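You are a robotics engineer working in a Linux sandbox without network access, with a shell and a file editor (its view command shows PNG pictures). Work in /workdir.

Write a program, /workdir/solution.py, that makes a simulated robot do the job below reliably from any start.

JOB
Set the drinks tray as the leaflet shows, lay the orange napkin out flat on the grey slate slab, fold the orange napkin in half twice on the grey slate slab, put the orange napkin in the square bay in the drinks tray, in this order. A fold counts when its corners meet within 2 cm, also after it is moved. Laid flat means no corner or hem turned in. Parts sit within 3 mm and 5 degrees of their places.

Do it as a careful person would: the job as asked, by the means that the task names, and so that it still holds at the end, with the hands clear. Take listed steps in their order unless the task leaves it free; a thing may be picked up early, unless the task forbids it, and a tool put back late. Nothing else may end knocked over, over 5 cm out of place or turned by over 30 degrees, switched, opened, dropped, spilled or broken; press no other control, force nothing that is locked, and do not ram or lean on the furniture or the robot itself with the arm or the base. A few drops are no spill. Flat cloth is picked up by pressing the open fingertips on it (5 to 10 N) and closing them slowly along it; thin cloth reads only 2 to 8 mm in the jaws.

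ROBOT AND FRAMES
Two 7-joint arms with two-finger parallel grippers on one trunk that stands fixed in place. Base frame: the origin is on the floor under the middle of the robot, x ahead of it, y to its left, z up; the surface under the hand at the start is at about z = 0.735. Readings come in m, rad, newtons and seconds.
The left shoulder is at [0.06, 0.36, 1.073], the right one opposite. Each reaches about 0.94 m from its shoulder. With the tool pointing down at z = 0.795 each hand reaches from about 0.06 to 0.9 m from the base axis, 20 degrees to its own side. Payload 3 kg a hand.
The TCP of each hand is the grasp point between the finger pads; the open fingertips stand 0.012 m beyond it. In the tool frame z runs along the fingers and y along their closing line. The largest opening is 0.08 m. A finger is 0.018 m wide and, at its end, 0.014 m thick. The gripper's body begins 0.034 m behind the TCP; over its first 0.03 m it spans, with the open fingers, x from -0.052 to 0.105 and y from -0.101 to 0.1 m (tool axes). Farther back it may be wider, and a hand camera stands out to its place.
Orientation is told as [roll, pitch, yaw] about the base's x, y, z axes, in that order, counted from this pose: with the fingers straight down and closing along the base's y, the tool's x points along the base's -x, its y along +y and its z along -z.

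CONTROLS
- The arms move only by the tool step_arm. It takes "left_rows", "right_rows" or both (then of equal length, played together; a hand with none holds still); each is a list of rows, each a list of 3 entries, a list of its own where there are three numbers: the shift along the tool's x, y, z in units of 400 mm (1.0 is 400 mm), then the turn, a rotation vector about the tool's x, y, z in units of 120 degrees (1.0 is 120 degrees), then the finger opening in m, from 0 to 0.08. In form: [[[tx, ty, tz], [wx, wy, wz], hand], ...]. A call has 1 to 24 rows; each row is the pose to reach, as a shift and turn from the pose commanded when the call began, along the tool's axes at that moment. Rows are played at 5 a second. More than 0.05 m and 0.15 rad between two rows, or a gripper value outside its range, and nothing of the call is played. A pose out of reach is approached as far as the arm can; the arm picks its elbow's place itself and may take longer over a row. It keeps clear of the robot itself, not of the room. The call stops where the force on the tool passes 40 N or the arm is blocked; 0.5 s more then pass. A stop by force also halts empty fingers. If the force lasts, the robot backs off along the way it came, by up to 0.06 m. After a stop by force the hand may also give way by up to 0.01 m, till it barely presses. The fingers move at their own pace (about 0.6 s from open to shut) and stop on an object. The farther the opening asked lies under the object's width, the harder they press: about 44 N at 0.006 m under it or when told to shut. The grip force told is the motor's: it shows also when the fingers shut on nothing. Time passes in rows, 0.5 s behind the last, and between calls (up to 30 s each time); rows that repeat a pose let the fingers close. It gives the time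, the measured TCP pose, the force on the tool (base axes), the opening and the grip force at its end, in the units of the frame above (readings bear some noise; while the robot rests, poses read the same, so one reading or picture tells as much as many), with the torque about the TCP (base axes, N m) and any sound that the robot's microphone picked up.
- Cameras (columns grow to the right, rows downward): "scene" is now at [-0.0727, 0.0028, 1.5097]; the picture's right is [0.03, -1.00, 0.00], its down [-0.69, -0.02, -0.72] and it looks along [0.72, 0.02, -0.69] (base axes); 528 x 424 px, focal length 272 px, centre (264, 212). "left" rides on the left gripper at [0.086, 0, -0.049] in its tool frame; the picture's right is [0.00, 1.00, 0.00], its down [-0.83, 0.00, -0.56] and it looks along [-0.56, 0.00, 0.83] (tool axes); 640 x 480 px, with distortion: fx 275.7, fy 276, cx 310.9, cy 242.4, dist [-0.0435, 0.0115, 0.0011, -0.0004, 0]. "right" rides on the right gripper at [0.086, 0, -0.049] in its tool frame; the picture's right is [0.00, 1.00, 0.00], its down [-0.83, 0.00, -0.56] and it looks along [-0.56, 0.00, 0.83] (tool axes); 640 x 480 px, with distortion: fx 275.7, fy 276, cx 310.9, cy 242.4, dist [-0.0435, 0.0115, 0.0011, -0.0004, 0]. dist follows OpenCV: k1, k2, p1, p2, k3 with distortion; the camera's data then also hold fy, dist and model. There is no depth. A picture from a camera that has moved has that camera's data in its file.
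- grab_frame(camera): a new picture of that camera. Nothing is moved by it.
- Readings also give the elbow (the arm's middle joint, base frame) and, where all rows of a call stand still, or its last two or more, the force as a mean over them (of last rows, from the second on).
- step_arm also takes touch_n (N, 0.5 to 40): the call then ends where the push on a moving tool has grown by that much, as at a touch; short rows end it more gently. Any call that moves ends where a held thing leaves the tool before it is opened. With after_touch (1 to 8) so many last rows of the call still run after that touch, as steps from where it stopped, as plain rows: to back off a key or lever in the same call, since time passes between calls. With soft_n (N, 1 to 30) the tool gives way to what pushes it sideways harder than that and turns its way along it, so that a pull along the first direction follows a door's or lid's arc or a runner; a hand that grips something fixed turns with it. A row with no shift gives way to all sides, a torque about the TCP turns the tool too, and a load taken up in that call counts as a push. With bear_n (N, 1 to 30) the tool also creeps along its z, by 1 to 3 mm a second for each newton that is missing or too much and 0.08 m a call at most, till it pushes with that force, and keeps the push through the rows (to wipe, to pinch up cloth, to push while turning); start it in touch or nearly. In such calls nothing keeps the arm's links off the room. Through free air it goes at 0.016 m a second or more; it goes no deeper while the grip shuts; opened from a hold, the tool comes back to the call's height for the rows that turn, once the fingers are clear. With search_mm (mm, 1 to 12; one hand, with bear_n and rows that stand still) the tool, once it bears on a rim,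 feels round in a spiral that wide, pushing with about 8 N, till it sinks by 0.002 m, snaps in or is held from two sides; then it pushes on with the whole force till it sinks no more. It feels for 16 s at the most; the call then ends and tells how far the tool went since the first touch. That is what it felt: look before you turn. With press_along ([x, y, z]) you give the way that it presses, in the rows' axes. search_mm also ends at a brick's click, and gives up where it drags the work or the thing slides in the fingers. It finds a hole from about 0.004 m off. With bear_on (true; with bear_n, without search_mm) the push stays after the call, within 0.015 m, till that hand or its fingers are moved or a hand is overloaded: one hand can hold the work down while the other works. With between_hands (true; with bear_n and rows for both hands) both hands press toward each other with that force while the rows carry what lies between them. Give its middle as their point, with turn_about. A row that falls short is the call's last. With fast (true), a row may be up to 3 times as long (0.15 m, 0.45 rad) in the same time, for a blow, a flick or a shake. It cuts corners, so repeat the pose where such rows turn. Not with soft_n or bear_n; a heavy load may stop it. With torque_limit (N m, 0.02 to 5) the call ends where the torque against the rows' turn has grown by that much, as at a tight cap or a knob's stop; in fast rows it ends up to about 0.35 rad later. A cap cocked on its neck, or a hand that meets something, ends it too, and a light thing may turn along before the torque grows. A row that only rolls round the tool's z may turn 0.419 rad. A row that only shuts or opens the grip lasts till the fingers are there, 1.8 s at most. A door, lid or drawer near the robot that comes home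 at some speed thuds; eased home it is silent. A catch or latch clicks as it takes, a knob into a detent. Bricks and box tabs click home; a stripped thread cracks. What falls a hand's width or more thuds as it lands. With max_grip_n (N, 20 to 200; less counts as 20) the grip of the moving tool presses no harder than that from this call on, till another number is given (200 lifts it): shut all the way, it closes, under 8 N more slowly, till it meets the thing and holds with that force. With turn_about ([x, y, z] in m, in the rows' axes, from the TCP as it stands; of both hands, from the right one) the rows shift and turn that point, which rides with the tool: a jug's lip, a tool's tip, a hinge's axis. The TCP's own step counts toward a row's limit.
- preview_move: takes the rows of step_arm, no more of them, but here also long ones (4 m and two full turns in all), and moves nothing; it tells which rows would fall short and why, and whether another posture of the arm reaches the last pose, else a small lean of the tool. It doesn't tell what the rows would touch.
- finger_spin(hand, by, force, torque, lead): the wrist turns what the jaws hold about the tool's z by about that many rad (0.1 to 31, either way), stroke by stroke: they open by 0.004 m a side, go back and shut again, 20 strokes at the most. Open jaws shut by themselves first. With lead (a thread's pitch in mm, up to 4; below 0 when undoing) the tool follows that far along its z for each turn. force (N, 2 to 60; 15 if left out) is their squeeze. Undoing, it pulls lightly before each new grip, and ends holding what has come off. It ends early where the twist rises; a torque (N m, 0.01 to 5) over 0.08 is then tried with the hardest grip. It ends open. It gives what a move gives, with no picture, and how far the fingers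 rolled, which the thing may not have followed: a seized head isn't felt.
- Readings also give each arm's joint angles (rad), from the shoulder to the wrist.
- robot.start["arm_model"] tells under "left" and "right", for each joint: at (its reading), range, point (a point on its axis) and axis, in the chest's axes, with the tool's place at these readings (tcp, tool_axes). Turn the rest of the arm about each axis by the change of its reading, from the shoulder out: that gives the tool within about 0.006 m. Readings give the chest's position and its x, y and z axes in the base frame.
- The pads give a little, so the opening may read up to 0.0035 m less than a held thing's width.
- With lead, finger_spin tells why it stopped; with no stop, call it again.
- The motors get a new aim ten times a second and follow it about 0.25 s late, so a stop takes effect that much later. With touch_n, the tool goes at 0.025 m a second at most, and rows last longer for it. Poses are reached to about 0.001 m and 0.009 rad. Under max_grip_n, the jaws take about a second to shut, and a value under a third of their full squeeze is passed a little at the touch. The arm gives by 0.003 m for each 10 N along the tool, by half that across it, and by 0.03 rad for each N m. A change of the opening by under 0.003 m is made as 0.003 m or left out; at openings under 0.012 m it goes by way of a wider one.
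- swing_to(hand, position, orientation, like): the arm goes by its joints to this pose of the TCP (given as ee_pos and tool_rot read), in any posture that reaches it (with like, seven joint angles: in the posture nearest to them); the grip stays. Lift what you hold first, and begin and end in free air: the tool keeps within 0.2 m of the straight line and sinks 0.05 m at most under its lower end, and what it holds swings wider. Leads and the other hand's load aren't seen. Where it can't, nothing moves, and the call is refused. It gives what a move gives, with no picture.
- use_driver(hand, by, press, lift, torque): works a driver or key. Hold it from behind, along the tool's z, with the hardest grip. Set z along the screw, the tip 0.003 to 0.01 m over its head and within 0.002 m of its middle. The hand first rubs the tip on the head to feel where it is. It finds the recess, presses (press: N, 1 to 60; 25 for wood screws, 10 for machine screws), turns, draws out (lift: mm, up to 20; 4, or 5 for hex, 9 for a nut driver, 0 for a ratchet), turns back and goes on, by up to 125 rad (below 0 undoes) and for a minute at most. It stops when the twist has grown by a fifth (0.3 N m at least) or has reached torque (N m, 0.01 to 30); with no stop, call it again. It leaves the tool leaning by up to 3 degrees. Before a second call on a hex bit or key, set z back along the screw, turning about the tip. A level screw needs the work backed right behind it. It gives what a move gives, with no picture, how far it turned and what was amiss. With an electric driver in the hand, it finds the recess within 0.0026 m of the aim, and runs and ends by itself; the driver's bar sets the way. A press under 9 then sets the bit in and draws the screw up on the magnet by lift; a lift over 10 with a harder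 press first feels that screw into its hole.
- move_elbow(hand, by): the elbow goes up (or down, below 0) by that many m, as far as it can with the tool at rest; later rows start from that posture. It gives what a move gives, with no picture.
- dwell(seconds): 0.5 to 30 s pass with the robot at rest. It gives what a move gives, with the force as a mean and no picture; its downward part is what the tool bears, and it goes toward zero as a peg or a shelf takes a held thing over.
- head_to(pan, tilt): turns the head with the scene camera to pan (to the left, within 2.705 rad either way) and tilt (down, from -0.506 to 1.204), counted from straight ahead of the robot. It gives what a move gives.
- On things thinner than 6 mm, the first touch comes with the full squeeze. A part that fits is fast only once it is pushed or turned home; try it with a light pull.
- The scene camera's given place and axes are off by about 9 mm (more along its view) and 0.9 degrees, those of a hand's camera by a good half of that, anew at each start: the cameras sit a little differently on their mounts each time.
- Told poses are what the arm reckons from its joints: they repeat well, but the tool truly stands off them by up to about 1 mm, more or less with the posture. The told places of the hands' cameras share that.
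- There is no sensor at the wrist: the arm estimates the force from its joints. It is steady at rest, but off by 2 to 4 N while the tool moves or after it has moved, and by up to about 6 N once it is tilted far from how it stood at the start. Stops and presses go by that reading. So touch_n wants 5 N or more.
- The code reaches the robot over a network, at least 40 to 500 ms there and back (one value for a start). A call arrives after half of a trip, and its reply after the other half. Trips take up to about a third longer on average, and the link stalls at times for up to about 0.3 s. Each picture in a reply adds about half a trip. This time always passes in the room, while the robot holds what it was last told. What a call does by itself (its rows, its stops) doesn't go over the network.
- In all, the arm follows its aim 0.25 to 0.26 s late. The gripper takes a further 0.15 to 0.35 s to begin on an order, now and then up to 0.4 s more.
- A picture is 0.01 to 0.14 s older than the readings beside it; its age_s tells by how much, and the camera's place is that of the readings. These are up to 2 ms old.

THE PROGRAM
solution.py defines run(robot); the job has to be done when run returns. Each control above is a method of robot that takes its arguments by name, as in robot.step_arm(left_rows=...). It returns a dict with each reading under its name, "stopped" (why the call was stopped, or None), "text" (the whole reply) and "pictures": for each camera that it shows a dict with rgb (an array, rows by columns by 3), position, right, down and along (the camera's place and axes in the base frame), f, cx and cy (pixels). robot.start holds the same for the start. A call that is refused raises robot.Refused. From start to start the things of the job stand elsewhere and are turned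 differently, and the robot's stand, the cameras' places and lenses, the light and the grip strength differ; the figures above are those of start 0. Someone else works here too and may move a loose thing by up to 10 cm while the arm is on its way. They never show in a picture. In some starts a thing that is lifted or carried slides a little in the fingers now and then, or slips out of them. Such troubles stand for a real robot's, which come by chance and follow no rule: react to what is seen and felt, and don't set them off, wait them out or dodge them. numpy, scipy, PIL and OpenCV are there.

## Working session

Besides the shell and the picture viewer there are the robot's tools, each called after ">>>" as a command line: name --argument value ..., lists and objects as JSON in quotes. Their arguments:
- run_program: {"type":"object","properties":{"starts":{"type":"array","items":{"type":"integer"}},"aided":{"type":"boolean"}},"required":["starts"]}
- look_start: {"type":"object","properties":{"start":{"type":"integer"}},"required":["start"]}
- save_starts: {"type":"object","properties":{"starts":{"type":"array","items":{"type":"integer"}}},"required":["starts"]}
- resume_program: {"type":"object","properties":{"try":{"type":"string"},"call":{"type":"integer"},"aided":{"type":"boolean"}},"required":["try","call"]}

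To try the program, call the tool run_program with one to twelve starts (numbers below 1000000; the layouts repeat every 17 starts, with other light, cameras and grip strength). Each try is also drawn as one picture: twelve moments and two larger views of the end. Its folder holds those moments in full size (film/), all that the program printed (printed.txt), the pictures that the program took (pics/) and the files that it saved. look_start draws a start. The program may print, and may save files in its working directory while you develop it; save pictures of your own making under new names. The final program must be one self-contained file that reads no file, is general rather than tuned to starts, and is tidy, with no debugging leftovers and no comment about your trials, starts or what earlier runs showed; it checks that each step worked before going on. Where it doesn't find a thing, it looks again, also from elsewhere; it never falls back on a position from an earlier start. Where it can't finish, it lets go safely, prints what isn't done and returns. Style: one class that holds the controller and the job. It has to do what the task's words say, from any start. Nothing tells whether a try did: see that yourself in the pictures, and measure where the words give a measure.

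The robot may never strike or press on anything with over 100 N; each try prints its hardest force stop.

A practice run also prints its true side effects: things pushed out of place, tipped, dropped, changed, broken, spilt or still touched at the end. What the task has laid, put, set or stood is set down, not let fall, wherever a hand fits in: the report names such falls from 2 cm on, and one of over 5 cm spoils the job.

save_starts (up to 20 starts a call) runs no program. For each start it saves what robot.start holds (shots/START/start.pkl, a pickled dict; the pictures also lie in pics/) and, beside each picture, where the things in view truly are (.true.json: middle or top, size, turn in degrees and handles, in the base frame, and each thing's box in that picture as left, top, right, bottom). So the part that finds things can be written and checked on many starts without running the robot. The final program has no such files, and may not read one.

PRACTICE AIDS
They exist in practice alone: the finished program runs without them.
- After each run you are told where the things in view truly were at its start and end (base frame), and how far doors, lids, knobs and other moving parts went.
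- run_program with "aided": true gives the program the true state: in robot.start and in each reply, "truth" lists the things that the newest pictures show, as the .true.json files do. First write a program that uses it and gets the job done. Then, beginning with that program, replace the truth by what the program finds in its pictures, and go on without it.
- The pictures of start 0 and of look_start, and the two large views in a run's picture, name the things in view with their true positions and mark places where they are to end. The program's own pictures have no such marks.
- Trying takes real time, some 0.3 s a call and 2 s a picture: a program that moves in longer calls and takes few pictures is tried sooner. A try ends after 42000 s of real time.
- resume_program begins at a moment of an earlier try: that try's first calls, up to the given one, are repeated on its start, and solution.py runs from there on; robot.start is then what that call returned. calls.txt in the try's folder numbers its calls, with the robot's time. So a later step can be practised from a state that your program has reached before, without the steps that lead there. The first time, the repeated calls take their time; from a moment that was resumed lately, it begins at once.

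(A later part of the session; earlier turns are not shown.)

```bash
cd /workdir; cat dev/p0_head.py; cat dev/build.sh; cat dev/ed.py; du -sh runs; find runs -type f | wc -l
```

```text
"""Set the drinks tray, then spread the napkin on the slab, fold it twice and put it in the tray's bay."""

import contextlib
import itertools
from types import SimpleNamespace

import cv2
import numpy as np
from scipy import ndimage
from scipy.optimize import least_squares
from scipy.spatial.transform import Rotation

STEPS = ("set the drinks tray", "lay the napkin out flat", "fold the napkin twice", "put the napkin in the bay")
HANDS = ("left", "right")
SIDE = {"left": 1.0, "right": -1.0}
OTHER = {"left": "right", "right": "left"}
UP = np.array([0.0, 0.0, 1.0])
FINGERS_DOWN = np.diag([-1.0, 1.0, -1.0])
TABLE = 0.735

# Sections of a finger: z, half width, inner and outer face counted from the pad.
FINGER = ((0.012, 0.009, 0.0, 0.014), (-0.008, 0.009, 0.0, 0.016), (-0.009, 0.009, 0.005, 0.016),
          (-0.022, 0.011, 0.011, 0.026), (-0.04, 0.011, 0.009, 0.027))
# The hand as boxes (low and high corner) and drums (radius, from z, to z) in the tool frame.
HAND_BOXES = np.array([[(-19, -104, -122), (19, 104, -34)], [(-26, -65, -110), (26, 65, -58)], [(-32, 0, -157), (32, 90, -115)],
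                       [(-53, -17, -82), (-26, 17, -43)], [(72, -24, -88), (116, 24, -44)], [(26, -10, -100), (80, 10, -68)]]) / 1000
HAND_CORNERS = np.array([corner for box in HAND_BOXES for corner in itertools.product(*box.T)])
HAND_DRUMS = ((0.033, -0.11, -0.08), (0.044, -0.29, -0.107))
WRIST_BACK, WRIST_ASIDE, ARM_LENGTH = 0.207, 0.088, 0.719
REST_POSTURE = (-0.6, -0.5, 0.05, 2.7, 0.0, 1.0, -0.8)
# With the elbow out, a hand at the table's edge can point down and ahead: the postures for both.
EDGE_POSTURES = {"left": ((-1.4, 0.7, 1.3, 2.4, -1.0, 1.1, -0.8), (-1.8, 1.1, 1.3, 2.6, -2.3, 0.8, 0.0)),
                 "right": ((-0.1, 0.8, 1.0, 1.8, -0.9, 0.9, -0.3), (0.0, 0.9, 0.95, 1.95, -1.9, 0.7, 0.6))}
EYE, GAZE = np.array([0.086, 0.0, -0.049]), np.array([-0.56, 0.0, 0.83])

# The tray in its own frame: u runs from the bay to the glasses, v to the left of that.
TRAY_HALF = np.array([0.195, 0.102])
TRAY_TOP, TRAY_FLOOR = TABLE + 0.022, TABLE + 0.009
BAY_MIDDLE, BAY_HALF = np.array([-0.095, 0.0]), np.array([0.092, 0.094])
SEATS = {"decanter": [(0.036, 0.046)], "pot": [(0.036, -0.05)],
         "glass": [(u, v) for u in (0.106, 0.162) for v in (0.064, 0.0, -0.064)]}
SEAT_RADIUS = {"decanter": 0.0288, "pot": 0.0288, "glass": 0.0176}
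LEAFLET_WIDTH = 0.42

# The parts are round: (radius, height) from the foot up.
PROFILES = {kind: np.array(profile) / 1000 for kind, profile in {
    "decanter": [(26.5, 0), (28, 2.7), (28, 75), (12.9, 100), (12.2, 121), (14.3, 122.6), (14.9, 128)],
    "stopper": [(6.1, 0), (7.5, 3.2), (7.8, 15), (10, 15.2), (14.8, 18.2), (14.7, 30.7), (8.7, 37.3)],
    "pot": [(24.7, 0), (27.9, 3.2), (27.9, 46.6), (27.1, 48.2)],
    "lid": [(20.5, 0), (22.5, 5.8), (27.6, 6.1), (28.2, 10.6), (7.7, 15.6), (9, 27.5), (5.7, 31.2)],
    "glass": [(16.8, 0), (18.8, 54.2)],
    "ring": [(19, 0), (19, 16)]}.items()}
# Shapes whose outlines show within those of the parts.
INSIDES = {kind: np.array(profile) / 1000 for kind, profile in {
    "decanter": [(24.2, 6.5), (25.3, 73.5), (18.7, 84)],
    "pot": [(23.3, 48.2), (23.3, 48.4)],
    "lid": [(7.7, 15.6), (9, 27.5), (5.7, 31.2)],
    "glass": [(15.5, 11.4), (17, 53.8)]}.items()}
# What to look for round each part's axis: colour, height, inner and outer radius, weight.
MARKS = {
    "pot": [("yellow", 0.047, 0.0235, 0.028, 0.7), ("dark", 0.047, 0, 0.02, 0.5), ("dark", 0.047, 0.024, 0.028, -0.5), ("yellow", 0.047, 0.034, 0.04, -0.5)],
    "lid": [("yellow", 0.01, 0.012, 0.026, 0.8), ("green", 0.027, 0, 0.006, 0.4), ("green", 0.027, 0.012, 0.017, -0.8), ("yellow", 0.01, 0.033, 0.04, -0.8)],
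    "glass": [("green", 0.008, 0, 0.014, 0.6), ("green", 0.045, 0, 0.016, 0.6), ("green", 0.025, 0.025, 0.032, -1.0)],
    "decanter": [("wine", 0.012, 0, 0.023, 0.6), ("wine", 0.07, 0, 0.023, 0.6), ("wine", 0.04, 0.038, 0.05, -1.2)],
    "stopper": [("amber", 0.026, 0, 0.013, 1.2), ("amber", 0.026, 0.019, 0.027, -1.2)],
    "ring": [("walnut", 0.012, 0.008, 0.018, 1.2), ("walnut", 0.012, 0.024, 0.032, -1.5)]}
# What shows of each part however it lies: a colour, and the height and radius of a ball full of it.
BLOBS = {"pot": ("yellow", 0.022, 0.022), "lid": ("yellow", 0.008, 0.018), "glass": ("green", 0.027, 0.015),
         "decanter": ("wine", 0.043, 0.024), "stopper": ("amber", 0.024, 0.011)}
# The ways a fallen part may point: tilt from upright and step between headings, in degrees.
TUMBLES = ((0, 360), (22, 40), (45, 24), (68, 15), (90, 6), (112, 20), (137, 24), (179, 360))
# Freedoms of a fit are rows of a shift of the part's foot and a change of its axis.
SLIDING, FLOATING = np.eye(6)[:2], np.eye(6)[:3]
COUNTS = {"pot": 1, "lid": 1, "glass": 6, "decanter": 1, "stopper": 1, "ring": 1}
# How high over its foot the fingertips take each part, and how wide it is there.
GRIPS = {"decanter": (0.098, 0.027), "stopper": (0.0185, 0.029), "pot": (0.033, 0.056), "lid": (0.0175, 0.017), "glass": (0.035, 0.037)}
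# The part that each closure sits in, and how deep.
CLOSES = {"stopper": ("decanter", 0.015), "lid": ("pot", 0.006)}
# Where each hand looks from in a survey: x, y counted from the tray, z, yaw, pitch.
TOURS = {"left": ((0.66, 0.16, 0.98, 0.0, 0.15), (0.68, -0.01, 0.95, 0.0, 0.15), (0.74, 0.16, 0.98, -1.57, 0.1),
                  (0.73, 0.06, 0.94, -3.14, 0.45), (0.6, 0.1, 0.94, -3.14, 0.45)),
         "right": ((0.66, -0.02, 0.98, 0.0, 0.15), (0.64, -0.28, 0.98, 0.0, 0.15), (0.74, -0.18, 0.98, 1.57, 0.1),
                   (0.73, -0.04, 0.94, 3.14, 0.45), (0.59, -0.27, 0.95, 3.14, 0.45), (0.79, -0.3, 0.96, 3.14, 0.5))}
# Close looks at the empty tray, which pin down how each camera sits on its hand.
CLOSE_LOOKS = {"left": ((0.72, 0.08, 0.835, -1.4, 0.0), (0.75, 0.04, 0.835, -0.3, -0.15)),
               "right": ((0.74, -0.06, 0.835, 1.4, 0.0), (0.75, -0.02, 0.835, 0.3, -0.15))}
PITCHES, YAWS = np.radians(np.arange(-140, 141, 2.5)), np.radians(np.arange(-180, 180, 7.5))

NAPKIN = 0.26
# The strip of table top in front of the slab.
TABLE_MARGIN = 0.0295
# The height of the TCP with the fingertips on flat cloth, and the leans tried for that.
ON_CLOTH, LEANS = TABLE + 0.0135, sorted(np.arange(-0.6, 0.61, 0.03), key=abs)
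# The yaws at which the hands work side by side, with their cameras on the outside.
ABREAST = {"left": -np.pi / 2, "right": np.pi / 2}
# The outward directions of the right, far, left and near hem.
HEMS = np.array([(0.0, -1.0), (1.0, 0.0), (0.0, 1.0), (-1.0, 0.0)])
# How far a hem is slid out over the table's edge, try by try, and the tilt at which a finger gets under it there.
OVERHANGS, SCOOP_TILT = (0.02, 0.027, 0.02), 0.65
# How far from a corner the fingers take the hem, and what the jaws read with cloth lying flat in them.
INSET, THINNEST, THICKEST = 0.014, 0.0004, 0.007
# For each fold: the hem's length and, for each hand, how far it strokes out to its corner, how far it
# leans away from the other, and how far off it puts the hem down to allow for the way that settles.
FIRST_FOLD = dict(width=NAPKIN, strokes={"left": 0.03, "right": 0.03}, apart={"left": 0.0, "right": 0.24},
                  allowance={"left": (0.002, 0.003), "right": (-0.003, -0.004)})
SECOND_FOLD = dict(width=NAPKIN / 2, strokes={"left": 0.025, "right": 0.0}, apart={"left": 0.12, "right": 0.24},
                   allowance={"left": (-0.003, -0.001), "right": (-0.006, -0.002)})


class Unfinished(Exception):
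    """A step of the job could not be done."""


class Mishap(Exception):
    """A move with the napkin went otherwise than planned."""


def attitude(yaw=0.0, pitch=0.0, roll=0.0):
    """Tool axes (as columns) for angles counted from the fingers-down pose."""
    return Rotation.from_euler("xyz", [roll, pitch, yaw]).as_matrix() @ FINGERS_DOWN


def turn_between(a, b):
    return Rotation.from_matrix(a.T @ b).as_rotvec()


def turned(axes, rotvec):
    return axes @ rotation(rotvec)


def swing(a, b):
    """The shortest rotation vector that takes direction a to direction b."""
    normal = np.cross(a, b)
    return unit(normal) * np.arctan2(length(normal), np.sum(a * b, axis=-1))[..., None]


def rotation(rotvec):
    return Rotation.from_rotvec(rotvec).as_matrix()


def length(v):
    return np.linalg.norm(v, axis=-1)


def unit(v):
    v = np.asarray(v, float)
    return v / np.maximum(length(v), 1e-12)[..., None]


def heading(angle):
    return np.stack([np.cos(angle), np.sin(angle)], axis=-1)


def bearing(v):
    return np.arctan2(v[..., 1], v[..., 0])


def across(v):
    return np.stack([-v[..., 1], v[..., 0]], axis=-1)


def wrap(angle, period=2 * np.pi):
    return (angle + period / 2) % period - period / 2


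def ramp(value, low, high):
    return np.clip((value - low) / (high - low), 0.0, 1.0)


def at(xy, z):
    """Points of the plan view lifted to height z."""
    xy = np.asarray(xy, float)[..., :2]
    return np.concatenate([xy, np.broadcast_to(z, xy.shape[:-1])[..., None]], axis=-1)


#!/bin/bash
cd /workdir
if [ -z "$1" ]; then cat dev/p[0-9]*.py dev/tail.py | sed '/^ *self\.\(rel\|note\)(/d; s/except Mishap as mishap/except Mishap/; s/self\.ROUNDS/40/' > solution.py; else cat dev/p[0-9]*.py dev/xlib.py $(for f in "$@"; do echo dev/$f; done) > solution.py; fi
python3 dev/lint.py
def edit(f,*pairs):
    s=open(f).read()
    for a,b in pairs:
        assert s.count(a)==1,(f,a,s.count(a)); s=s.replace(a,b)
    open(f,'w').write(s)
def swap(f,start,end,new):
    s=open(f).read(); a=s.index(start); b=s.index(end,a) if end else len(s); open(f,'w').write(s[:a]+new+s[b:])
import glob
P0,P1,P2,P3,P4,P5,P6,P7,P8,P9=sorted(glob.glob('/workdir/dev/p[0-9]*.py'))
5.4G	runs
9341
```

```bash
cd /workdir; cat dev/p8_cloth.py; cat dev/p7_clothvision.py
```

```text
    # ------------------------------------------------------ handling the napkin

    def reaching(self, hand, position, yaw):
        """The pose at this place that leans away from the shoulder no more than the reach calls for."""
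        about = np.cross(unit(at(position - self.shoulder[hand], 0.0)), UP)
        axes = rotation(np.arange(0, 1.1, 0.01)[:, None] * about) @ attitude(yaw)
        return position, axes[np.argmax(np.minimum(self.spare_reach(hand, position, axes), 0.008))]

    def on_cloth(self, spot):
        return at(spot, ON_CLOTH + (TRAY_FLOOR - TABLE) * self.in_bay(spot))

    def footing(self, hand, spot, yaws, opening=0.044, height=0.0):
        """Tool axes that set both fingertips on this spot with room round the hand, or None."""
        yaws = [yaw for yaw in yaws if abs(wrap(yaw - self.easy_yaw(hand, at(spot, TABLE)))) < 2.7]
        if not yaws or (not height and spot[0] < self.edge + 0.005):
            return None
        axes = Rotation.from_euler("yz", list(itertools.product(LEANS, yaws))).as_matrix() @ FINGERS_DOWN
        positions = np.tile(self.on_cloth(spot) + height * UP, (len(axes), 1))
        fits = np.minimum(self.spare_reach(hand, positions + 0.02 * UP, axes), self.clearance(hand, positions, axes, opening, self.obstacles())) > 0.007
        return axes[fits.argmax()] if fits.any() else None

    def either_way(self, hand, spot, yaw):
        easy = self.easy_yaw(hand, at(spot, TABLE))
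        return sorted((yaw, yaw + np.pi), key=lambda angle: abs(wrap(angle - easy)))

    def check_arrival(self, hand, position):
        if length(self.pose(hand)[0] - position) > 0.012:
            raise Mishap(f"the {hand} hand did not get to its place")

    @staticmethod
    def check_room(hand, axes):
        if axes is None:
            raise Mishap(f"the {hand} hand has no room at the napkin")

    def hover(self, hand, spot, axes, opening=0.044, height=0.08):
        self.check_room(hand, axes)
        self.travel(hand, at(spot, TABLE + height), axes, opening)
        self.check_arrival(hand, at(spot, TABLE + height))

    def touch_down(self, hand, spot, axes):
        self.move(hand, self.on_cloth(spot) + 0.016 * UP, axes, step=0.012)
        self.move(hand, self.on_cloth(spot) - 0.0135 * UP, axes, step=0.005, touch_n=6)
        self.check_arrival(hand, self.on_cloth(spot))

    def pinch(self, hand, spot, axes):
        """Press the open fingertips on the cloth and close them slowly along it."""
        self.check_room(hand, axes)
        self.touch_down(hand, spot, axes)
        for _ in range(3):
            openings = [min(self.width(hand), 0.08), *np.arange(min(self.width(hand), 0.08), 0.004, -0.005), 0.0, 0.0]
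            if not self.fingers(hand, openings, bear_n=7, press_along=(-UP @ axes).tolist(), max_grip_n=20):
                break
        self.fingers(hand, [0.0])
        self.pinching.add(hand)
        self.check_pinches()

    def check_pinches(self):
        for hand in self.pinching:
            if self.width(hand) < THINNEST:
                raise Mishap(f"the napkin is not in the {hand} hand")

    def carry(self, routes, step=0.02):
        """Take the napkin through stops of (spot, height over the table, yaw), as many for each hand, easing in and out."""
        stops = {hand: np.array([(*self.pose(hand)[0], self.yaw_of(hand))] + [(*spot, TABLE + height, yaw) for spot, height, yaw in route])
                 for hand, route in routes.items()}
        run = np.append(0.0, np.cumsum(np.max([length(np.diff(stop, axis=0) * (1, 1, 1, 0.2)) for stop in stops.values()], axis=0)))
        count = np.arange(1, int(run[-1] / step) + 5)
        speeds = np.minimum(np.minimum(count, count[::-1]), 4)
        rows = {hand: np.column_stack([np.interp(run[-1] * np.cumsum(speeds) / speeds.sum(), run, values) for values in stop.T])
                for hand, stop in stops.items()}
        self.together({hand: [self.reaching(hand, row[:3], row[3]) for row in rows[hand]] for hand in rows})
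        self.check_pinches()
        for hand, stop in stops.items():
            self.check_arrival(hand, stop[-1, :3])

    def lay(self, ends, way, drop, run_up, step=0.02):
        """Bring the hanging napkin in on a gentle slope, so that its lower end trails, and lay it down up to the given stops."""
        routes = {hand: [(spot - (drop + run_up) * way, drop + 0.03, yaw), (spot - (drop - 0.025) * way, drop - 0.025, yaw), (spot, height, yaw)]
                  for hand, (spot, height, yaw) in ends.items()}
        self.carry({hand: route[:1] for hand, route in routes.items()})
        self.carry({hand: route[1:] for hand, route in routes.items()}, step)

    def yaw_of(self, hand):
        return self.lean_and_twist(hand, *self.pose(hand))[1]

    def release(self, hands):
        self.play({hand: [(self.pose(hand)[0] + lift * UP, self.pose(hand)[1], 0.04) for lift in (0, 0, 0, 0, 0.01, 0.025, 0.04, 0.06)]
                   for hand in hands})
        self.pinching -= set(hands)

    def put_down(self):
        """Lower whatever the hands still have of the napkin over the slab, and let go of it."""
        self.pinching = {hand for hand in self.pinching if self.width(hand) >= THINNEST}
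        if "left" in self.pinching and self.pose("left")[0][2] > TABLE + 0.16:
            self.pinching.discard("right")
        for hand in [hand for hand in HANDS if hand not in self.pinching]:
            self.release([hand])
            if hand == "right" or self.pinching:
                self.park(hand)
        if self.pinching:
            spots = {hand: np.maximum(self.pose(hand)[0][:2], (self.edge + 0.06, -np.inf)) for hand in self.pinching}
            height = max(TABLE + 0.04, *(self.pose(hand)[0][2] for hand in spots))
            if len(spots) == 1 and height > TABLE + 0.06 and all(spot[1] > self.slab[0, 1] - 0.05 or spot[0] < self.edge + 0.11 for spot in spots.values()):
                spots = {hand: self.stage if hand == "left" else self.right_place() for hand in spots}
            self.together({hand: [self.reaching(hand, at(spot, z), self.yaw_of(hand)) for z in (height, TABLE + 0.035)]
                           for hand, spot in spots.items()}, step=0.02)
            self.release(spots)

    def drag(self, start, end, yaw, turn=0.0, opening=0.07):
        """Press the left fingertips on the napkin, and slide and turn it."""
        easy = self.easy_yaw("left", at(start, TABLE))
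        yaw = easy - turn / 2 + wrap(yaw - easy + turn / 2, np.pi)
        shares = np.linspace(0, 1, 2 + int(abs(turn) / 0.8))
        spots = start + shares[:, None] * (end - start)
        for first in self.either_way("left", start, yaw) if abs(turn) < 0.8 else [yaw]:
            route = [self.footing("left", spot, [first + share * turn], opening) for spot, share in zip(spots, shares)]
            if all(axes is not None for axes in route):
                break
        else:
            raise Mishap("the left hand has no room to slide the napkin")
        self.hover("left", start, route[0], opening)
        self.touch_down("left", start, route[0])
        self.through("left", list(zip(at(spots, self.pose("left")[0][2]), route)), step=0.008, bear_n=4, press_along=(-UP @ route[0]).tolist())
        self.move("left", self.pose("left")[0] + 0.05 * UP, step=0.015)

    def view_from_above(self, spot):
        self.make_room_for("left")
        axes = attitude(0.0, 0.39)
        self.travel("left", *self.within_reach("left", at(spot, TABLE + 0.33) - axes @ EYE, axes), 0.08)
        return self.look("left")

    def survey_napkin(self):
        for shift in ((-0.03, 0.0), (-0.06, -0.12), (-0.06, 0.1)):
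            napkin = self.see_napkin(self.view_from_above(self.stage + shift))
            if napkin:
                return napkin
        raise Mishap("the napkin is not on the slab")

    def find_napkin(self):
        """The napkin on the slab, brought back there if it lies in the bay or before the tray."""
        with contextlib.suppress(Mishap):
            return self.survey_napkin()
        front = np.array([self.edge + 0.08, self.tray[1]])
        for middle in (self.on_tray(BAY_MIDDLE), front + (0, 0.1), front - (0, 0.12)):
            hand = "left" if middle[1] > -0.05 else "right"
            napkin = self.see_round(hand, middle)
            grips = [(spot, self.footing(hand, spot, YAWS[::6], 0.06))
                     for spot in (napkin.centre, *(napkin.centre + napkin.points) / 2)] if napkin else []
            for spot, axes in [grip for grip in grips if grip[1] is not None][:1]:
                self.hover(hand, spot, axes, 0.06)
                self.pinch(hand, spot, axes)
                self.carry({hand: [(stop, 0.38, self.yaw_of(hand)) for stop in (spot, (front[0], spot[1]), self.right_place())]})
                self.put_down()
                return self.survey_napkin()
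        raise Unfinished("the napkin is nowhere within reach")

    def look_down(self, hand, middle):
        self.make_room_for(hand)
        axes = attitude(0.0, 0.2)
        self.travel(hand, *self.within_reach(hand, at(middle - (0.06, 0.0), TABLE + 0.26) - axes @ EYE, axes), 0.08)
        return self.look(hand)

    def see_round(self, hand, middle):
        """What there is of the napkin round a place in the bay or beside the slab."""
        area = np.maximum(middle - 0.15, (self.edge + 0.004, -np.inf)), middle + 0.15
        return self.see_napkin(self.look_down(hand, middle), self.on_cloth(middle)[2] - 0.008, area)

    def corner_below(self, hand, point, reach):
        """The napkin's corner at this point, as the hand hovering over it sees it now."""
        napkin = self.see_napkin(self.look(hand))
        if not napkin or length(napkin.outline - point).min() > reach:
            raise Mishap("the napkin no longer lies where it was seen")
        return self.corner_near(napkin, point, reach) or self.corner_at(napkin.outline, length(napkin.outline - point).argmin())

    # ----------------------------------------------------- spreading the napkin

    def right_place(self):
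        """Where the right hand holds the napkin's near right corner."""
        return np.array([self.slab[0, 0] + 0.08, self.stage[1] - 0.125])

    def corner_grip(self, hand, point, side, inset=0.0):
        """Where and how to take a corner so that a hem, at best that towards the other hand, stands uncreased between the pads."""
        top = -SIDE[hand] * across(side)
        for (along, inward), turn in itertools.product(((top, side), (side, top)), (0.0, 0.3, -0.3)):
            spot = point + INSET * along + inset * inward
            axes = self.footing(hand, spot, [bearing(along) + turn])
            if axes is not None:
                break
        return spot, axes

    def pinch_corner(self, hand, point, side, reach=0.03):
        for inset in (0.003, 0.006, 0.012):
            self.hover(hand, *self.corner_grip(hand, point, side))
            point = self.corner_below(hand, point, reach).point
            with contextlib.suppress(Mishap):
                return self.pinch(hand, *self.corner_grip(hand, point, side, inset))
            self.release([hand])
            self.check_pinches()
        raise Mishap(f"the {hand} hand does not get hold of the napkin's corner")

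    def hem_grips(self, napkin, inset):
        """Grips some way along the edges that leave the corners, the best first."""
        grips = []
        for corner, k in itertools.product(napkin.corners, (0, 1)):
            run = np.clip(corner.runs[k] - 0.025, 0.025, 0.065)
            index = corner.index + (1 - 2 * k) * int(run / 0.002)
            before, point, after = napkin.outline.take([index - 6, index, index + 6], axis=0, mode="wrap")
            spot = point + inset * across(unit(after - before))
            axes = self.footing("left", spot, self.either_way("left", spot, bearing(after - before)))
            merit = (min(corner.runs[k], 0.13) + min(corner.runs[1 - k], 0.05)) * (1 + self.is_whole(napkin.outline, corner))
            if axes is not None:
                grips.append((merit, spot, axes))
        return [grip[1:] for grip in sorted(grips, key=lambda grip: -grip[0])]

    def outermost(self, napkin, measure):
        """The corner that lies farthest out by this measure, be it a blunt one."""
        if not napkin:
            raise Mishap("the napkin is not where it was laid")
        reach = measure(napkin.outline)
        reach[[corner.index % len(reach) for corner in napkin.corners]] += 0.025
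        return self.corner_at(napkin.outline, reach.argmax())

    def trail(self):
        """Let the napkin hang from the left hand and lay it down so that its lowest corner lies before the right hand."""
        goal = bend = self.right_place() - (0.035, 0.03)
        for _ in range(4):
            end = bend + (0.05, 0.27)
            self.make_room_for("left")
            self.carry({"left": [((self.pose("left")[0][:2] + self.stage) / 2, 0.3, self.yaw_of("left")), (bend + (0.02, 0.1), 0.39, 0.0),
                                 (bend - (0, 0.25), 0.37, 0.0)]}, 0.035)
            self.carry({"left": [(bend, 0.24, 0.0), (end, 0.05, -0.4)]})
            self.travel("right", at(goal - (0, 0.03), TABLE + 0.19), attitude(ABREAST["right"]), 0.08)
            tip = self.outermost(self.see_napkin(self.look("right")), lambda points: length(points - end))
            if length(tip.point - end) < 0.22:
                self.release(["left"])
                self.make_room_for("left")
                self.pinch_corner("left", tip.point, tip.ways[1])
            elif self.corner_grip("right", tip.point, tip.ways[0])[1] is None:
                bend = goal + np.clip(bend - tip.point, -0.03, (0.03, 0.0))
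            else:
                return tip
        raise Mishap("no corner of the napkin came within the right hand's reach")

    def hang(self, spot, angle, most, yaws):
        """Lift the napkin with both hands, the right one over the spot, and part them till it is taut."""
        spots = {hand: self.pose(hand)[0][:2] for hand in HANDS}
        span = min(length(spots["left"] - spots["right"]), most)
        ends = {"left": spot + span * heading(angle), "right": spot}
        self.carry({hand: [(spots[hand], 0.14, self.yaw_of(hand)), (ends[hand], 0.29, yaws[hand])] for hand in HANDS})
        self.move("left", at(spot + (most + 0.002) * heading(angle), TABLE + 0.29), step=0.004, touch_n=6)
        self.check_pinches()
        return length(self.pose("left")[0] - self.pose("right")[0]) - 0.004

    def leave_to_right_hand(self):
        """Let go with the left hand and look with it at the napkin, which the right one still holds."""
        self.release(["left"])
        axes = attitude(ABREAST["left"], 0.39)
        self.travel("left", at(self.stage + (-0.07, 0.12), TABLE + 0.3) - axes @ EYE, axes, 0.08)
        return self.see_napkin(self.look("left"))

    def first_grip(self, napkin, choice, top_only, folded):
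        """Spot, axes and opening for picking the napkin up; a narrow pinch takes only the top layer."""
< truncated lines 263-275 >
                    np.arcsin(min((self.slab[1, 1] - 0.065 - place[1]) / span, 1.0)))
        self.lay({"left": (place + span * heading(slant), 0.03, yaws["left"]), "right": (place, 0.035, yaws["right"])},
                 heading(slant + 0.15 - np.pi / 2), 0.19, 0.06)
        corner = self.outermost(self.leave_to_right_hand(), lambda points: points @ heading(slant + 1.75) - (length(points - place) < 0.14))
        apart = place - corner.point
        if length(apart) < 0.175:
            self.release(["right"])
            self.make_room_for("left")
        else:
            self.carry({"right": [(corner.point + max(length(apart), 0.2) * unit(apart), 0.03, bearing(-apart))]})
        self.pinch_corner("left", corner.point, corner.ways[1], 0.05)
        return 0.175 <= length(apart) < 0.31

    def open_out(self, spot, axes, opening):
        """Pick the napkin up here, and go from corner to corner till two neighbouring ones are in the hands."""
        self.hover("left", spot, axes, opening)
        self.pinch("left", spot, axes)
        for _ in range(4):
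            if "right" not in self.pinching:
                tip = self.trail()
                self.pinch_corner("right", tip.point, tip.ways[0])
            if self.take_next_corner():
                return
        raise Mishap("no two neighbouring corners of the napkin came to light")

    def take_near_corners(self, napkin):
        along = unit(napkin.sides[3])
        self.hover("left", napkin.points[3] - 0.1 * along, attitude(ABREAST["left"]), height=0.16)
        self.pinch_corner("right", napkin.points[0], across(along))
        self.pinch_corner("left", napkin.points[3], across(along), 0.04)

    def lay_out(self):
        """Hang the napkin from two corners and lay it down, if it hangs open with those over the table's edge, where they uncurl."""
        span = self.hang(self.stage - (0.06, 0.117), np.pi / 2, NAPKIN - 0.022, ABREAST)
        hangs_open = any(self.hanging_share() > 0.56 for _ in range(4))
        shoulder = self.shoulder["right"]
        middle = self.stage[1] - 0.025 * ramp(self.stage[1] - shoulder[1], 0.7, 0.745)
        lanes = {hand: middle + SIDE[hand] * span / 2 for hand in HANDS}
        far = shoulder[0] + np.sqrt(0.925 ** 2 - (lanes["right"] - shoulder[1]) ** 2)
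        near, height, drop = (np.clip(far - 0.3, self.edge - 0.055, self.edge - 0.045), 0.012, 0.255) if hangs_open else (self.edge + 0.06, 0.035, 0.21)
        self.lay({hand: (np.array([near, lanes[hand]]), height, ABREAST[hand]) for hand in HANDS}, HEMS[3], drop, min(far - near - drop, 0.1))
        napkin = self.leave_to_right_hand()
        if hangs_open and (not napkin or napkin.share < 0.42):
            self.carry({"right": [(self.pose("right")[0][:2], 0.38, ABREAST["right"])]})
            raise Mishap("too little of the napkin lies on the table to let go of it")
        self.release(["right"])

    def draw_hem(self, napkin, k, goal):
        """Slide the napkin by one hem till that lies square with its middle at the goal."""
        side = unit(napkin.sides[k])
        starts = np.linspace(napkin.points[k] + napkin.sides[k] / 2 + 0.035 * across(side), napkin.centre, 8)
        start = max(starts, key=lambda point: min(0.012, *(self.depth_in(napkin, point + off * side) for off in (-0.04, 0.04))))
        turn = np.clip(wrap(bearing(across(HEMS[k])) - bearing(side)), -0.5, 0.5)
        self.drag(start, goal - 0.035 * HEMS[k] + start - starts[0], bearing(across(side)), turn)

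    def stroke(self, spot, way, stops, opening):
        """Pass the left fingertips over the cloth through stops of (distance from the spot along this way, height), if there is room."""
        axes = self.footing("left", spot + stops[-1][0] * way, self.either_way("left", spot, bearing(way)), opening)
        if axes is not None:
            self.make_room_for("left")
            self.hover("left", spot + stops[0][0] * way, axes, opening, 0.06)
            lowest = TABLE + np.abs(axes[2, [2, 0]]) @ FINGER[0][:2]
            self.through("left", [(at(spot + ahead * way, lowest + up), axes) for ahead, up in stops], step=0.008)
        return axes is not None

    def wipe_corners(self, napkin):
        """Stroke outwards over the corners that do not show whole, along a hem where room is short, and press them flat."""
        frame = cv2.boxPoints(cv2.minAreaRect(napkin.outline.astype(np.float32))).astype(float)
        stops = (-0.06, 0.016), (-0.05, 0.005), (0.01, 0.004), *[(0.019, 0.001)] * 5, (0.025, 0.04)
        for point in napkin.points[~napkin.whole]:
            corner = frame[length(frame - point).argmin()]
            outward = bearing(corner - frame.mean(axis=0))
            for turn, inset in ((0.0, 0.03), (0.45, 0.027), (-0.45, 0.027), (0.8, 0.025), (-0.8, 0.025), (0.0, 0.045)):
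                if self.stroke(corner - inset * heading(outward), heading(outward + turn), stops, 0.004):
                    break

    def lies_flat(self, napkin):
        on_slab = np.all((napkin.points > self.slab[0]) & (napkin.points < self.slab[1]))
        shortfall = NAPKIN - length(napkin.sides).min() + 0.008 * np.sum(~napkin.whole)
        return on_slab and napkin.share > 0.985 and shortfall < 0.012

    def spread_napkin(self, folded):
        """Open the napkin, lay it down and draw it smooth, as often as it takes to see it lie flat."""
        goals = (self.stage[0] - 0.015, self.folding_lane(NAPKIN)) + NAPKIN / 2 * HEMS
        drawn = wiped = smoothed = laid = opened = failed = 0
        for _ in range(self.ROUNDS):
            try:
                napkin = self.find_napkin()
                if self.lies_flat(napkin) and (wiped or napkin.whole.all()):
                    return napkin
                near_hem = napkin.whole[[0, 3]].all() and abs(length(napkin.sides[3]) - NAPKIN + 0.005) < 0.02
                if napkin.outline[:, 0].min() < self.edge + (0.035 if napkin.share > 0.85 else 0.008) and napkin.share > 0.35 and not drawn:
                    drawn += 1
                    self.draw_hem(napkin, 1, goals[1])
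                elif not napkin.whole.all() and napkin.share > 0.88 and not wiped:
                    wiped += 1
                    self.wipe_corners(napkin)
                elif napkin.whole.all() and napkin.share > 0.7 + 0.07 * smoothed and smoothed < 4:
                    smoothed += 1
                    k = np.sum((goals - napkin.points - napkin.sides / 2) * HEMS, axis=1).argmax()
                    self.draw_hem(napkin, k, goals[k] + 0.008 * HEMS[k])
                elif (near_hem and (opened or not folded) or napkin.share > 0.92) and laid < 2:
                    laid += 1
                    if self.corner_grip("right", napkin.points[0] + (0.01, 0), across(unit(napkin.sides[3])))[1] is None:
                        self.draw_hem(napkin, 3, goals[3] + 0.02 * HEMS[3])
                        continue
                    drawn = wiped = smoothed = 0
                    self.take_near_corners(napkin)
                    self.lay_out()
                else:
                    drawn = wiped = smoothed = laid = 0
                    grip = self.first_grip(napkin, opened * (napkin.share > 0.7) + failed // 2, failed % 2, folded and not opened)
                    opened += 1
                    self.open_out(*grip)
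                    self.lay_out()
                failed = 0
            except Mishap as mishap:
                self.note(mishap)
                failed += 1
                self.put_down()
        raise Unfinished("the napkin does not lie flat")

    # -------------------------------------------------------- seeing the napkin

    def find_slab(self, view):
        """The slab's low and high corner: the grey patch, with the napkin on it, left of the tray."""
        places = self.grid((0.45, self.tray[1]), (1.0, self.tray[1] + 0.7), 0.002)
        colours, seen = self.plan_view(view, at(places, TABLE))
        red, yellow, light = self.tones(view, colours)
        grey = seen & (red > -0.25) & (red + yellow < 0.08) & (light < -0.2)
        grey = self.largest(ndimage.binary_opening(grey, np.ones((5, 5))))
        self.slab = np.array([[places[grey][:, k][order].item() for k, order in enumerate(ends)]
                              for ends in np.argsort(places[grey], axis=0)[[40, -40]]])
        border = self.grid(self.slab[0] + (-0.012, 0.03), (self.slab[0, 0] + 0.012, self.slab[1, 1] - 0.03), 0.0005)
        slope = ndimage.gaussian_filter(self.plan_view(view, at(border, TABLE))[0], (1.5, 4, 0), order=(1, 0, 0))
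        self.slab[0, 0] = np.median(border[length(slope).argmax(axis=0), 0, 0])
        tray_end = self.on_tray(TRAY_HALF * np.array([(1, 1), (1, -1), (-1, 1), (-1, -1)]))[:, 1].max()
        self.stage = np.array([self.slab[:, 0].mean(), (max(tray_end + 0.02, self.slab[0, 1]) + self.slab[1, 1]) / 2])
        beside = self.grid((self.slab[0, 0], self.slab[1, 1] + 0.028), self.slab[1] + (0.05, 0.2), 0.015).reshape(-1, 2)
        self.heap = np.concatenate([at(beside, TABLE + 0.01), at(beside, TABLE + 0.03), at(beside + (0, 0.07), TABLE + 0.05)])

    @property
    def edge(self):
        """How far ahead the table begins."""
        return self.slab[0, 0] - TABLE_MARGIN

    @staticmethod
    def largest(mask):
        labels, count = ndimage.label(mask)
        return labels == 1 + np.bincount(labels.ravel(), minlength=2)[1:].argmax()

    def in_bay(self, points, margin=0.0):
        return np.all(np.abs(self.in_tray(points) - BAY_MIDDLE) < BAY_HALF - margin, axis=-1)

    def see_napkin(self, view, height=TABLE + 0.002, area=None):
        """The napkin's outline, anticlockwise in steps of 2 mm."""
        low, high = self.slab + [[0.003 - TABLE_MARGIN, -0.14], [0.06, 0.1]] if area is None else area
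        places = self.grid(low, high, 0.001)
        colours, seen = self.plan_view(view, at(places, height))
        red, yellow, light = self.tones(view, colours)
        plain = np.all((places > self.slab[0] + 0.005) & (places < self.slab[1] - 0.005), axis=-1)
        plain &= np.any(np.abs(self.in_tray(places)) > TRAY_HALF + [0.03, 0.015], axis=-1)
        shining = plain & (red > 0.08) & (light > -0.1)
        plain |= self.in_bay(places, 0.005)
        orange = shining | np.where(plain, red > 0.25, ((red > 0.56) | (red > yellow + 0.24)) & (light > -0.55))
        mask = ndimage.binary_fill_holes(self.largest(ndimage.binary_opening(orange & seen, np.ones((3, 3)))))
        if mask.sum() < 3000:
            return None
        contour = max(cv2.findContours(mask.T.astype(np.uint8), cv2.RETR_EXTERNAL, cv2.CHAIN_APPROX_NONE)[0], key=len)[::-1, 0]
        contour = low + 0.001 * ndimage.gaussian_filter1d(contour.astype(float), 1.5, axis=0, mode="wrap")
        run = np.append(0.0, np.cumsum(length(np.diff(contour, axis=0))))
        outline = np.column_stack([np.interp(np.arange(0, run[-1], 0.002), run, values) for values in contour.T])
        napkin = SimpleNamespace(outline=outline, share=1e-6 * mask.sum() / NAPKIN ** 2, centre=places[mask].mean(axis=0),
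                                 corners=self.outline_corners(outline), points=self.quadrilateral(outline))
        napkin.sides = np.roll(napkin.points, -1, axis=0) - napkin.points
        napkin.whole = np.array([self.is_whole(outline, self.corner_near(napkin, point)) for point in napkin.points])
        return napkin

    @staticmethod
    def straight_run(points):
        """Direction and length of the straight stretch with which a piece of outline begins."""
        for count in range(8, len(points)):
            way = unit(points[count] - points[2])
            if np.abs((points[2:count] - points[2]) @ across(way)).max() > 0.0015 + 0.00004 * count:
                break
        return unit(points[min(count - 1, 20)] - points[2]), 0.002 * (count - 1)

    def corner_at(self, outline, index):
        """A point of the outline with the two edges that leave it."""
        around = np.roll(outline, -index, axis=0)
        ways, runs = zip(self.straight_run(around), self.straight_run(np.roll(around[::-1], 1, axis=0)))
        return SimpleNamespace(index=index, point=around[0], ways=np.array(ways), runs=np.array(runs))

    def outline_corners(self, outline):
        """The outline's sharp points."""
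        turn = wrap(bearing(np.roll(outline, -10, axis=0) - outline) - bearing(outline - np.roll(outline, 10, axis=0)))
        corners = []
        for index in np.flatnonzero((turn == ndimage.maximum_filter1d(turn, 15, mode="wrap")) & (turn > 0.7)):
            piece = outline.take(index + np.arange(-10, 11), axis=0, mode="wrap")
            corners.append(self.corner_at(outline, index + np.argmax(piece[5:-5] @ across(piece[0] - piece[-1])) - 5))
        return corners

    def corner_near(self, napkin, point, reach=0.015):
        return min((c for c in napkin.corners if length(c.point - point) < reach), key=lambda c: length(c.point - point), default=None)

    @staticmethod
    def quadrilateral(outline):
        """The four points of an outline that enclose the most, anticlockwise from the near right one."""
        diagonals = heading(np.radians(cv2.minAreaRect(outline.astype(np.float32))[2] + np.arange(45, 360, 90)))
        points = outline[np.argmax(outline @ diagonals.T, axis=0)]
        for k in list(range(4)) * 2:
            points[k] = outline[np.argmax(outline @ across(points[k - 1] - points[k - 3]))]
        return np.roll(points, -points.sum(axis=1).argmin(), axis=0)

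    @staticmethod
    def is_whole(outline, corner):
        """Whether two straight hems run right up to this point and meet there squarely."""
        if corner is None:
            return False
        around = np.roll(outline, -corner.index, axis=0)
        starts, ways = around[[9, -9]], unit(around[[24, -24]] - around[[9, -9]])
        return abs(ways[0] @ ways[1]) < 0.26 and np.abs(np.sum((corner.point - starts) * across(ways), axis=1)).max() < 0.008

    @staticmethod
    def stagger(napkin, k):
        """How far apart the outermost tips of the layers lie at a corner of the folded napkin."""
        near = napkin.outline[length(napkin.outline - napkin.points[k]) < 0.05]
        ways = unit([napkin.sides[k - 1] - napkin.sides[k - 3], napkin.sides[k - 2] - napkin.sides[k]])
        return length(np.subtract(*near[np.argmax(near @ (ways + 0.35 * ways[::-1]).T, axis=0)]))

    def hanging_share(self):
        """How much of the napkin's face the head sees hanging between the hands."""
        view, (x, right, top), left = self.look("scene"), self.pose("right")[0], self.pose("left")[0][1]
        places = np.insert(self.grid((right - 0.05, top - 0.3), (left + 0.05, top), 0.004), 0, x, axis=-1)
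        return self.largest(self.tones(view, self.plan_view(view, places)[0])[0] > 0.56).sum() * (0.004 / NAPKIN) ** 2

    @staticmethod
    def depth_in(napkin, point):
        return cv2.pointPolygonTest(napkin.outline.astype(np.float32), point.tolist(), True)
```

```bash
cd /workdir; cat dev/p1_motion.py; cat dev/xp.py dev/xf.py dev/x20.py dev/x19.py
```

```text
class DrinksTrayJob:
    def __init__(self, robot):
        self.robot = robot
        self.state = dict(robot.start)
        self.opening = {hand: 0.08 for hand in HANDS}
        chest = np.array(self.state["chest position"])
        self.shoulder = {hand: chest + self.state["arm_model"][hand]["point"][0] for hand in HANDS}
        self.mount = {camera: np.zeros(6) for camera in (*HANDS, "scene")}
        self.white = {camera: np.array([210.0, 203.0, 183.0]) for camera in self.mount}
        self.tray = self.slab = self.stage = None
        self.steps_done = 0
        self.parts = []
        self.held = {hand: None for hand in HANDS}
        self.pinching = set()
        self.leaflet = self.heap = np.zeros((0, 3))

    # ------------------------------------------------------------------ motion

    def pose(self, hand):
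        roll, pitch, yaw = self.state[hand + "_tool_rot"]
        return np.array(self.state[hand + "_ee_pos"]), attitude(yaw, pitch, roll)

    def width(self, hand):
        return self.state[hand + "_width"]

    def play(self, paths, **options):
        """Run equally long lists of (position, axes, opening), one a hand; gives the reason of a stop."""
        while any(paths.values()):
            lead = max(self.rows_needed(self.pose(hand), path[0], 0.048, 0.145) for hand, path in paths.items())
            paths = {hand: self.line(self.pose(hand), path[0], lead, path[0][2]) + path[1:] for hand, path in paths.items()}
            rows = {}
            for hand, path in paths.items():
                origin, axes = self.pose(hand)
                self.opening[hand] = path[:24][-1][2]
                rows[hand + "_rows"] = [[((p - origin) @ axes / 0.4).tolist(), (turn_between(axes, r) / np.radians(120)).tolist(), float(w)]
                                        for p, r, w in path[:24]]
            self.state.update(self.robot.step_arm(**rows, **options))
            if self.state["stopped"]:
                return self.state["stopped"]
            paths = {hand: path[24:] for hand, path in paths.items()}
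        return None

    @staticmethod
    def rows_needed(start, end, step, turn=0.13):
        return max(1, int(np.ceil(max(length(end[0] - start[0]) / step, length(turn_between(start[1], end[1])) / turn))))

    @staticmethod
    def line(start, end, count, opening):
        rotvec = turn_between(start[1], end[1])
        return [(start[0] + (end[0] - start[0]) * s, turned(start[1], rotvec * s), opening)
                for s in np.arange(1, count + 1) / count]

    def through(self, hand, poses, opening=None, step=0.04, **options):
        """Move one hand along straight lines through the poses."""
        opening = self.opening[hand] if opening is None else opening
        path, last = [], self.pose(hand)
        for pose in poses:
            path += self.line(last, pose, self.rows_needed(last, pose, step), opening)
            last = pose
        return self.play({hand: path}, **options)

    def move(self, hand, position=None, axes=None, opening=None, step=0.04, **options):
        position = self.pose(hand)[0] if position is None else np.asarray(position, float)
        axes = self.pose(hand)[1] if axes is None else axes
        return self.through(hand, [(position, axes)], opening, step, **options)

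    def together(self, routes, step=0.04, **options):
        """Move both hands in time with each other through as many poses each."""
        paths, last = {hand: [] for hand in routes}, {hand: self.pose(hand) for hand in routes}
        for poses in zip(*routes.values()):
            count = max(self.rows_needed(last[hand], pose, step) for hand, pose in zip(routes, poses))
            for hand, pose in zip(routes, poses):
                paths[hand] += self.line(last[hand], pose, count, self.opening[hand])
                last[hand] = pose
        return self.play(paths, **options)

    def fingers(self, hand, openings, **options):
        return self.play({hand: [(*self.pose(hand), w) for w in openings]}, **options)

import glob,traceback
class XP(X):
    def look(s,c):
        v=super().look(c)
        if s.slab is not None: s.ntop=s.n; s.tell(s.tag)
        return v
    def tell(s,tag):
        try:
            n=s.nap(); C=s.corners()
            print('SHOT',s.n,tag,s.state['time_s'],'open',n['lies_open'],'top',n['top_z'],np.round((C-[0,0,TABLE])*1e3).astype(int).tolist(),'sides',np.round(length(C-np.roll(C,1,0))*1e3))
        except Exception as e: print('SHOT',s.n,tag,'no truth')
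    def mark(s,a,b):
        f=glob.glob(f'{s.ntop:03d}*.pkl')[0]; d=pickle.load(open(f,'rb')); d.setdefault('marks',[]).append((a,b)); pickle.dump(d,open(f,'wb'))
    def survey_napkin(s):
        s.tag='top'; n=super().survey_napkin(); s.tag='mid'
        print(f'NAP {n.share:.2f}',n.whole.astype(int),np.round(length(n.sides)*1e3).astype(int)); return n
    def pinch(s,h,spot,axes,*a):
        if axes is not None: d=axes[:2,1]*s.opening[h]/2; s.mark(spot-d,spot+d)
        try: super().pinch(h,spot,axes,*a)
        finally: s.log('pinch',h)
    def drag(s,a,b,*k): s.mark(a,b); super().drag(a,b,*k)
    def hang(s,*a):
        r=super().hang(*a); print(f'SPAN {r:.3f}'); return r
    ROUNDS=24; ntop=0
    def study(s,cams):
        n=s.ntop; s.tag='study'
        for c in cams: s.look(c)
        s.tag='mid'; s.ntop=n
    def corner_below(s,*a):
        s.tag='low'
        try: return super().corner_below(*a)
        finally: s.tag='mid'
    def gaps(s,m):
        C=s.corners(); D=length(C[:,None]-C[None]); print('GAPS',m,np.sort(np.round(D[np.triu_indices(4,1)]*1e3).astype(int)))
    def note(s,m):
        if isinstance(m,Exception): print('MISHAP',m,[f.name for f in traceback.extract_tb(m.__traceback__)][1:],s.state['time_s'])
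        else: print('NOTE',*m)
    def find_slab(s,v):
        super().find_slab(v); print('INIT',s.slab.ravel(),s.stage,s.state['time_s']); s.keep()
    def prepare(s):
        try: s.set_tray()
        except Unfinished as e: print('TRAY',e); raise
        s.tag='start'; s.find_slab(s.view_from_above(np.array([0.69,s.tray[1]+0.37])))
        print('INIT',s.slab.ravel(),s.stage,s.state['time_s']); s.keep()
    KEEP=('mount','white','tray','parts','leaflet','heap','slab','stage')
    def keep(s): pickle.dump({k:getattr(s,k) for k in s.KEEP},open('state.pk','wb'))
    @classmethod
    def resume(cls,robot,run):
        st=pickle.load(open(sorted(glob.glob(f'/workdir/runs/{run}/*.pkl'))[0],'rb'))['st']; st.update({k:v for k,v in robot.start.items() if k!='pictures'})
        st.update(robot.dwell(seconds=0.5))
        s=cls(SimpleNamespace(start=st)); s.robot=robot; s.__dict__.update(pickle.load(open(f'/workdir/runs/{run}/state.pk','rb'))); s.keep()
        s.opening={h:0.0 if s.width(h)<0.012 else min(0.08,s.width(h)) for h in HANDS}; print('INIT'); return s
def guarded(f):
    def run(robot):
        try: f(robot)
        except Exception: print('CRASH',traceback.format_exc()[-700:])
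    return run
class XF(XP):
    def rel(s,m,cams=None):
        s.study(sorted(s.pinching)[:1] if cams is None else cams); C=s.corners()
        for h in sorted(s.pinching):
            p,a=s.pose(h); R=(C-p-0.012*a[:,2])@a*[1,SIDE[h],-1]*1e3
            print('REL',m,h,round(s.width(h)*1e3,1),[r.round().astype(int).tolist() for r in R if length(r)<70])
    def pairs(s,m):
        C=s.corners(); print('C',m,np.round((C-[0,0,TABLE])*1e3).astype(int).tolist(),'top',round((s.nap()['top_z']-TABLE)*1e3),'open',s.nap()['lies_open'],'gaps',np.sort(np.round(length(C[:,None]-C[None])[np.triu_indices(4,1)]*1e3).astype(int)))
    def survey_napkin(s):
        n=super().survey_napkin()
        if s.steps_done>1: s.pairs(s.n)
        return n
    def see_round(s,*a):
        s.tag='bay'; n=super().see_round(*a)
        if n: print(f'NAP {n.share:.2f}',n.whole.astype(int),np.round(length(n.sides)*1e3).astype(int)); s.pairs('bay')
        return n
def traced(name):
    def f(s,*a,**k):
        print('DO',name,s.n,s.state['time_s']); return getattr(XP,name)(s,*a,**k)
    setattr(XF,name,f)
for name in 'open_out take_near_corners lay_out draw_hem fold stow turn_napkin'.split(): traced(name)
def quiet(name):
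    g=getattr(XF,name)
    def f(s,*a):
        try: g(s,*a)
        except (IndexError,KeyError,TypeError): print('no truth',a[0])
    setattr(XF,name,f)
quiet('rel'); quiet('pairs')
def swing_arm(s,h,p,a,q=None):
    r=XP.swing_arm(s,h,p,a,q); print('SWING',h,r,np.round(p,2),q is not None,np.round(s.state[h+'_joint angles'],2),np.round((s.pose(h)[0]-p)*1e3),s.state['stopped']); return r
XF.swing_arm=swing_arm
def hanging_share(s):
    n=s.ntop; s.tag='hang'; r=XP.hanging_share(s); s.tag='mid'; s.ntop=n; print(f'H{r:.2f}'); return r
XF.hanging_share=hanging_share
def leave(s):
    n=XP.leave_to_right_hand(s); print(f'L{n.share:.2f}' if n else 'L-'); return n
XF.leave_to_right_hand=leave
traced('wipe_corners')
def outermost(s,n,m):
    c=XP.outermost(s,n,m); d=length(c.point-s.pose('left' if 'left' in s.pinching else 'right')[0][:2])
    try: e='~%d'%(1e3*length(s.corners()[:,:2]-c.point).min())
    except Exception: e=''
    print('OUT','t' if 'left' in s.pinching else 'c','%d'%(1e3*d)+e); return c
XF.outermost=outermost
class XT(XF):
    def survey_napkin(s):
        s.t1=getattr(s,'t1',s.state['time_s'])
        if s.state['time_s']-s.t1>1700: raise Unfinished('time')
        return super().survey_napkin()
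    def find_bay(s,h):
        s.tag='findbay'; r=super().find_bay(h); s.tag='mid'; return r
@guarded
def run(robot):
    XT(robot).run(); print('END')
class XT(XF):
    def stow(s,n):
        if not hasattr(s,'forced'):
            s.forced=1; raise Mishap('forced redo')
        return super().stow(n)
    def first_grip(s,n,c,t,folded):
        if folded and getattr(s,'forced',0)==1 and int(s.robot.start['left_ee_pos'][0]*1e4)%3:
            s.forced=2; return n.centre,s.footing('left',n.centre,[-.8]),0.044
        return super().first_grip(n,c,t,folded)
    def survey_napkin(s):
        s.t1=getattr(s,'t1',s.state['time_s'])
        if s.state['time_s']-s.t1>1700: raise Unfinished('time')
        return super().survey_napkin()
@guarded
def run(robot):
    XT(robot).run(); print('END')
```

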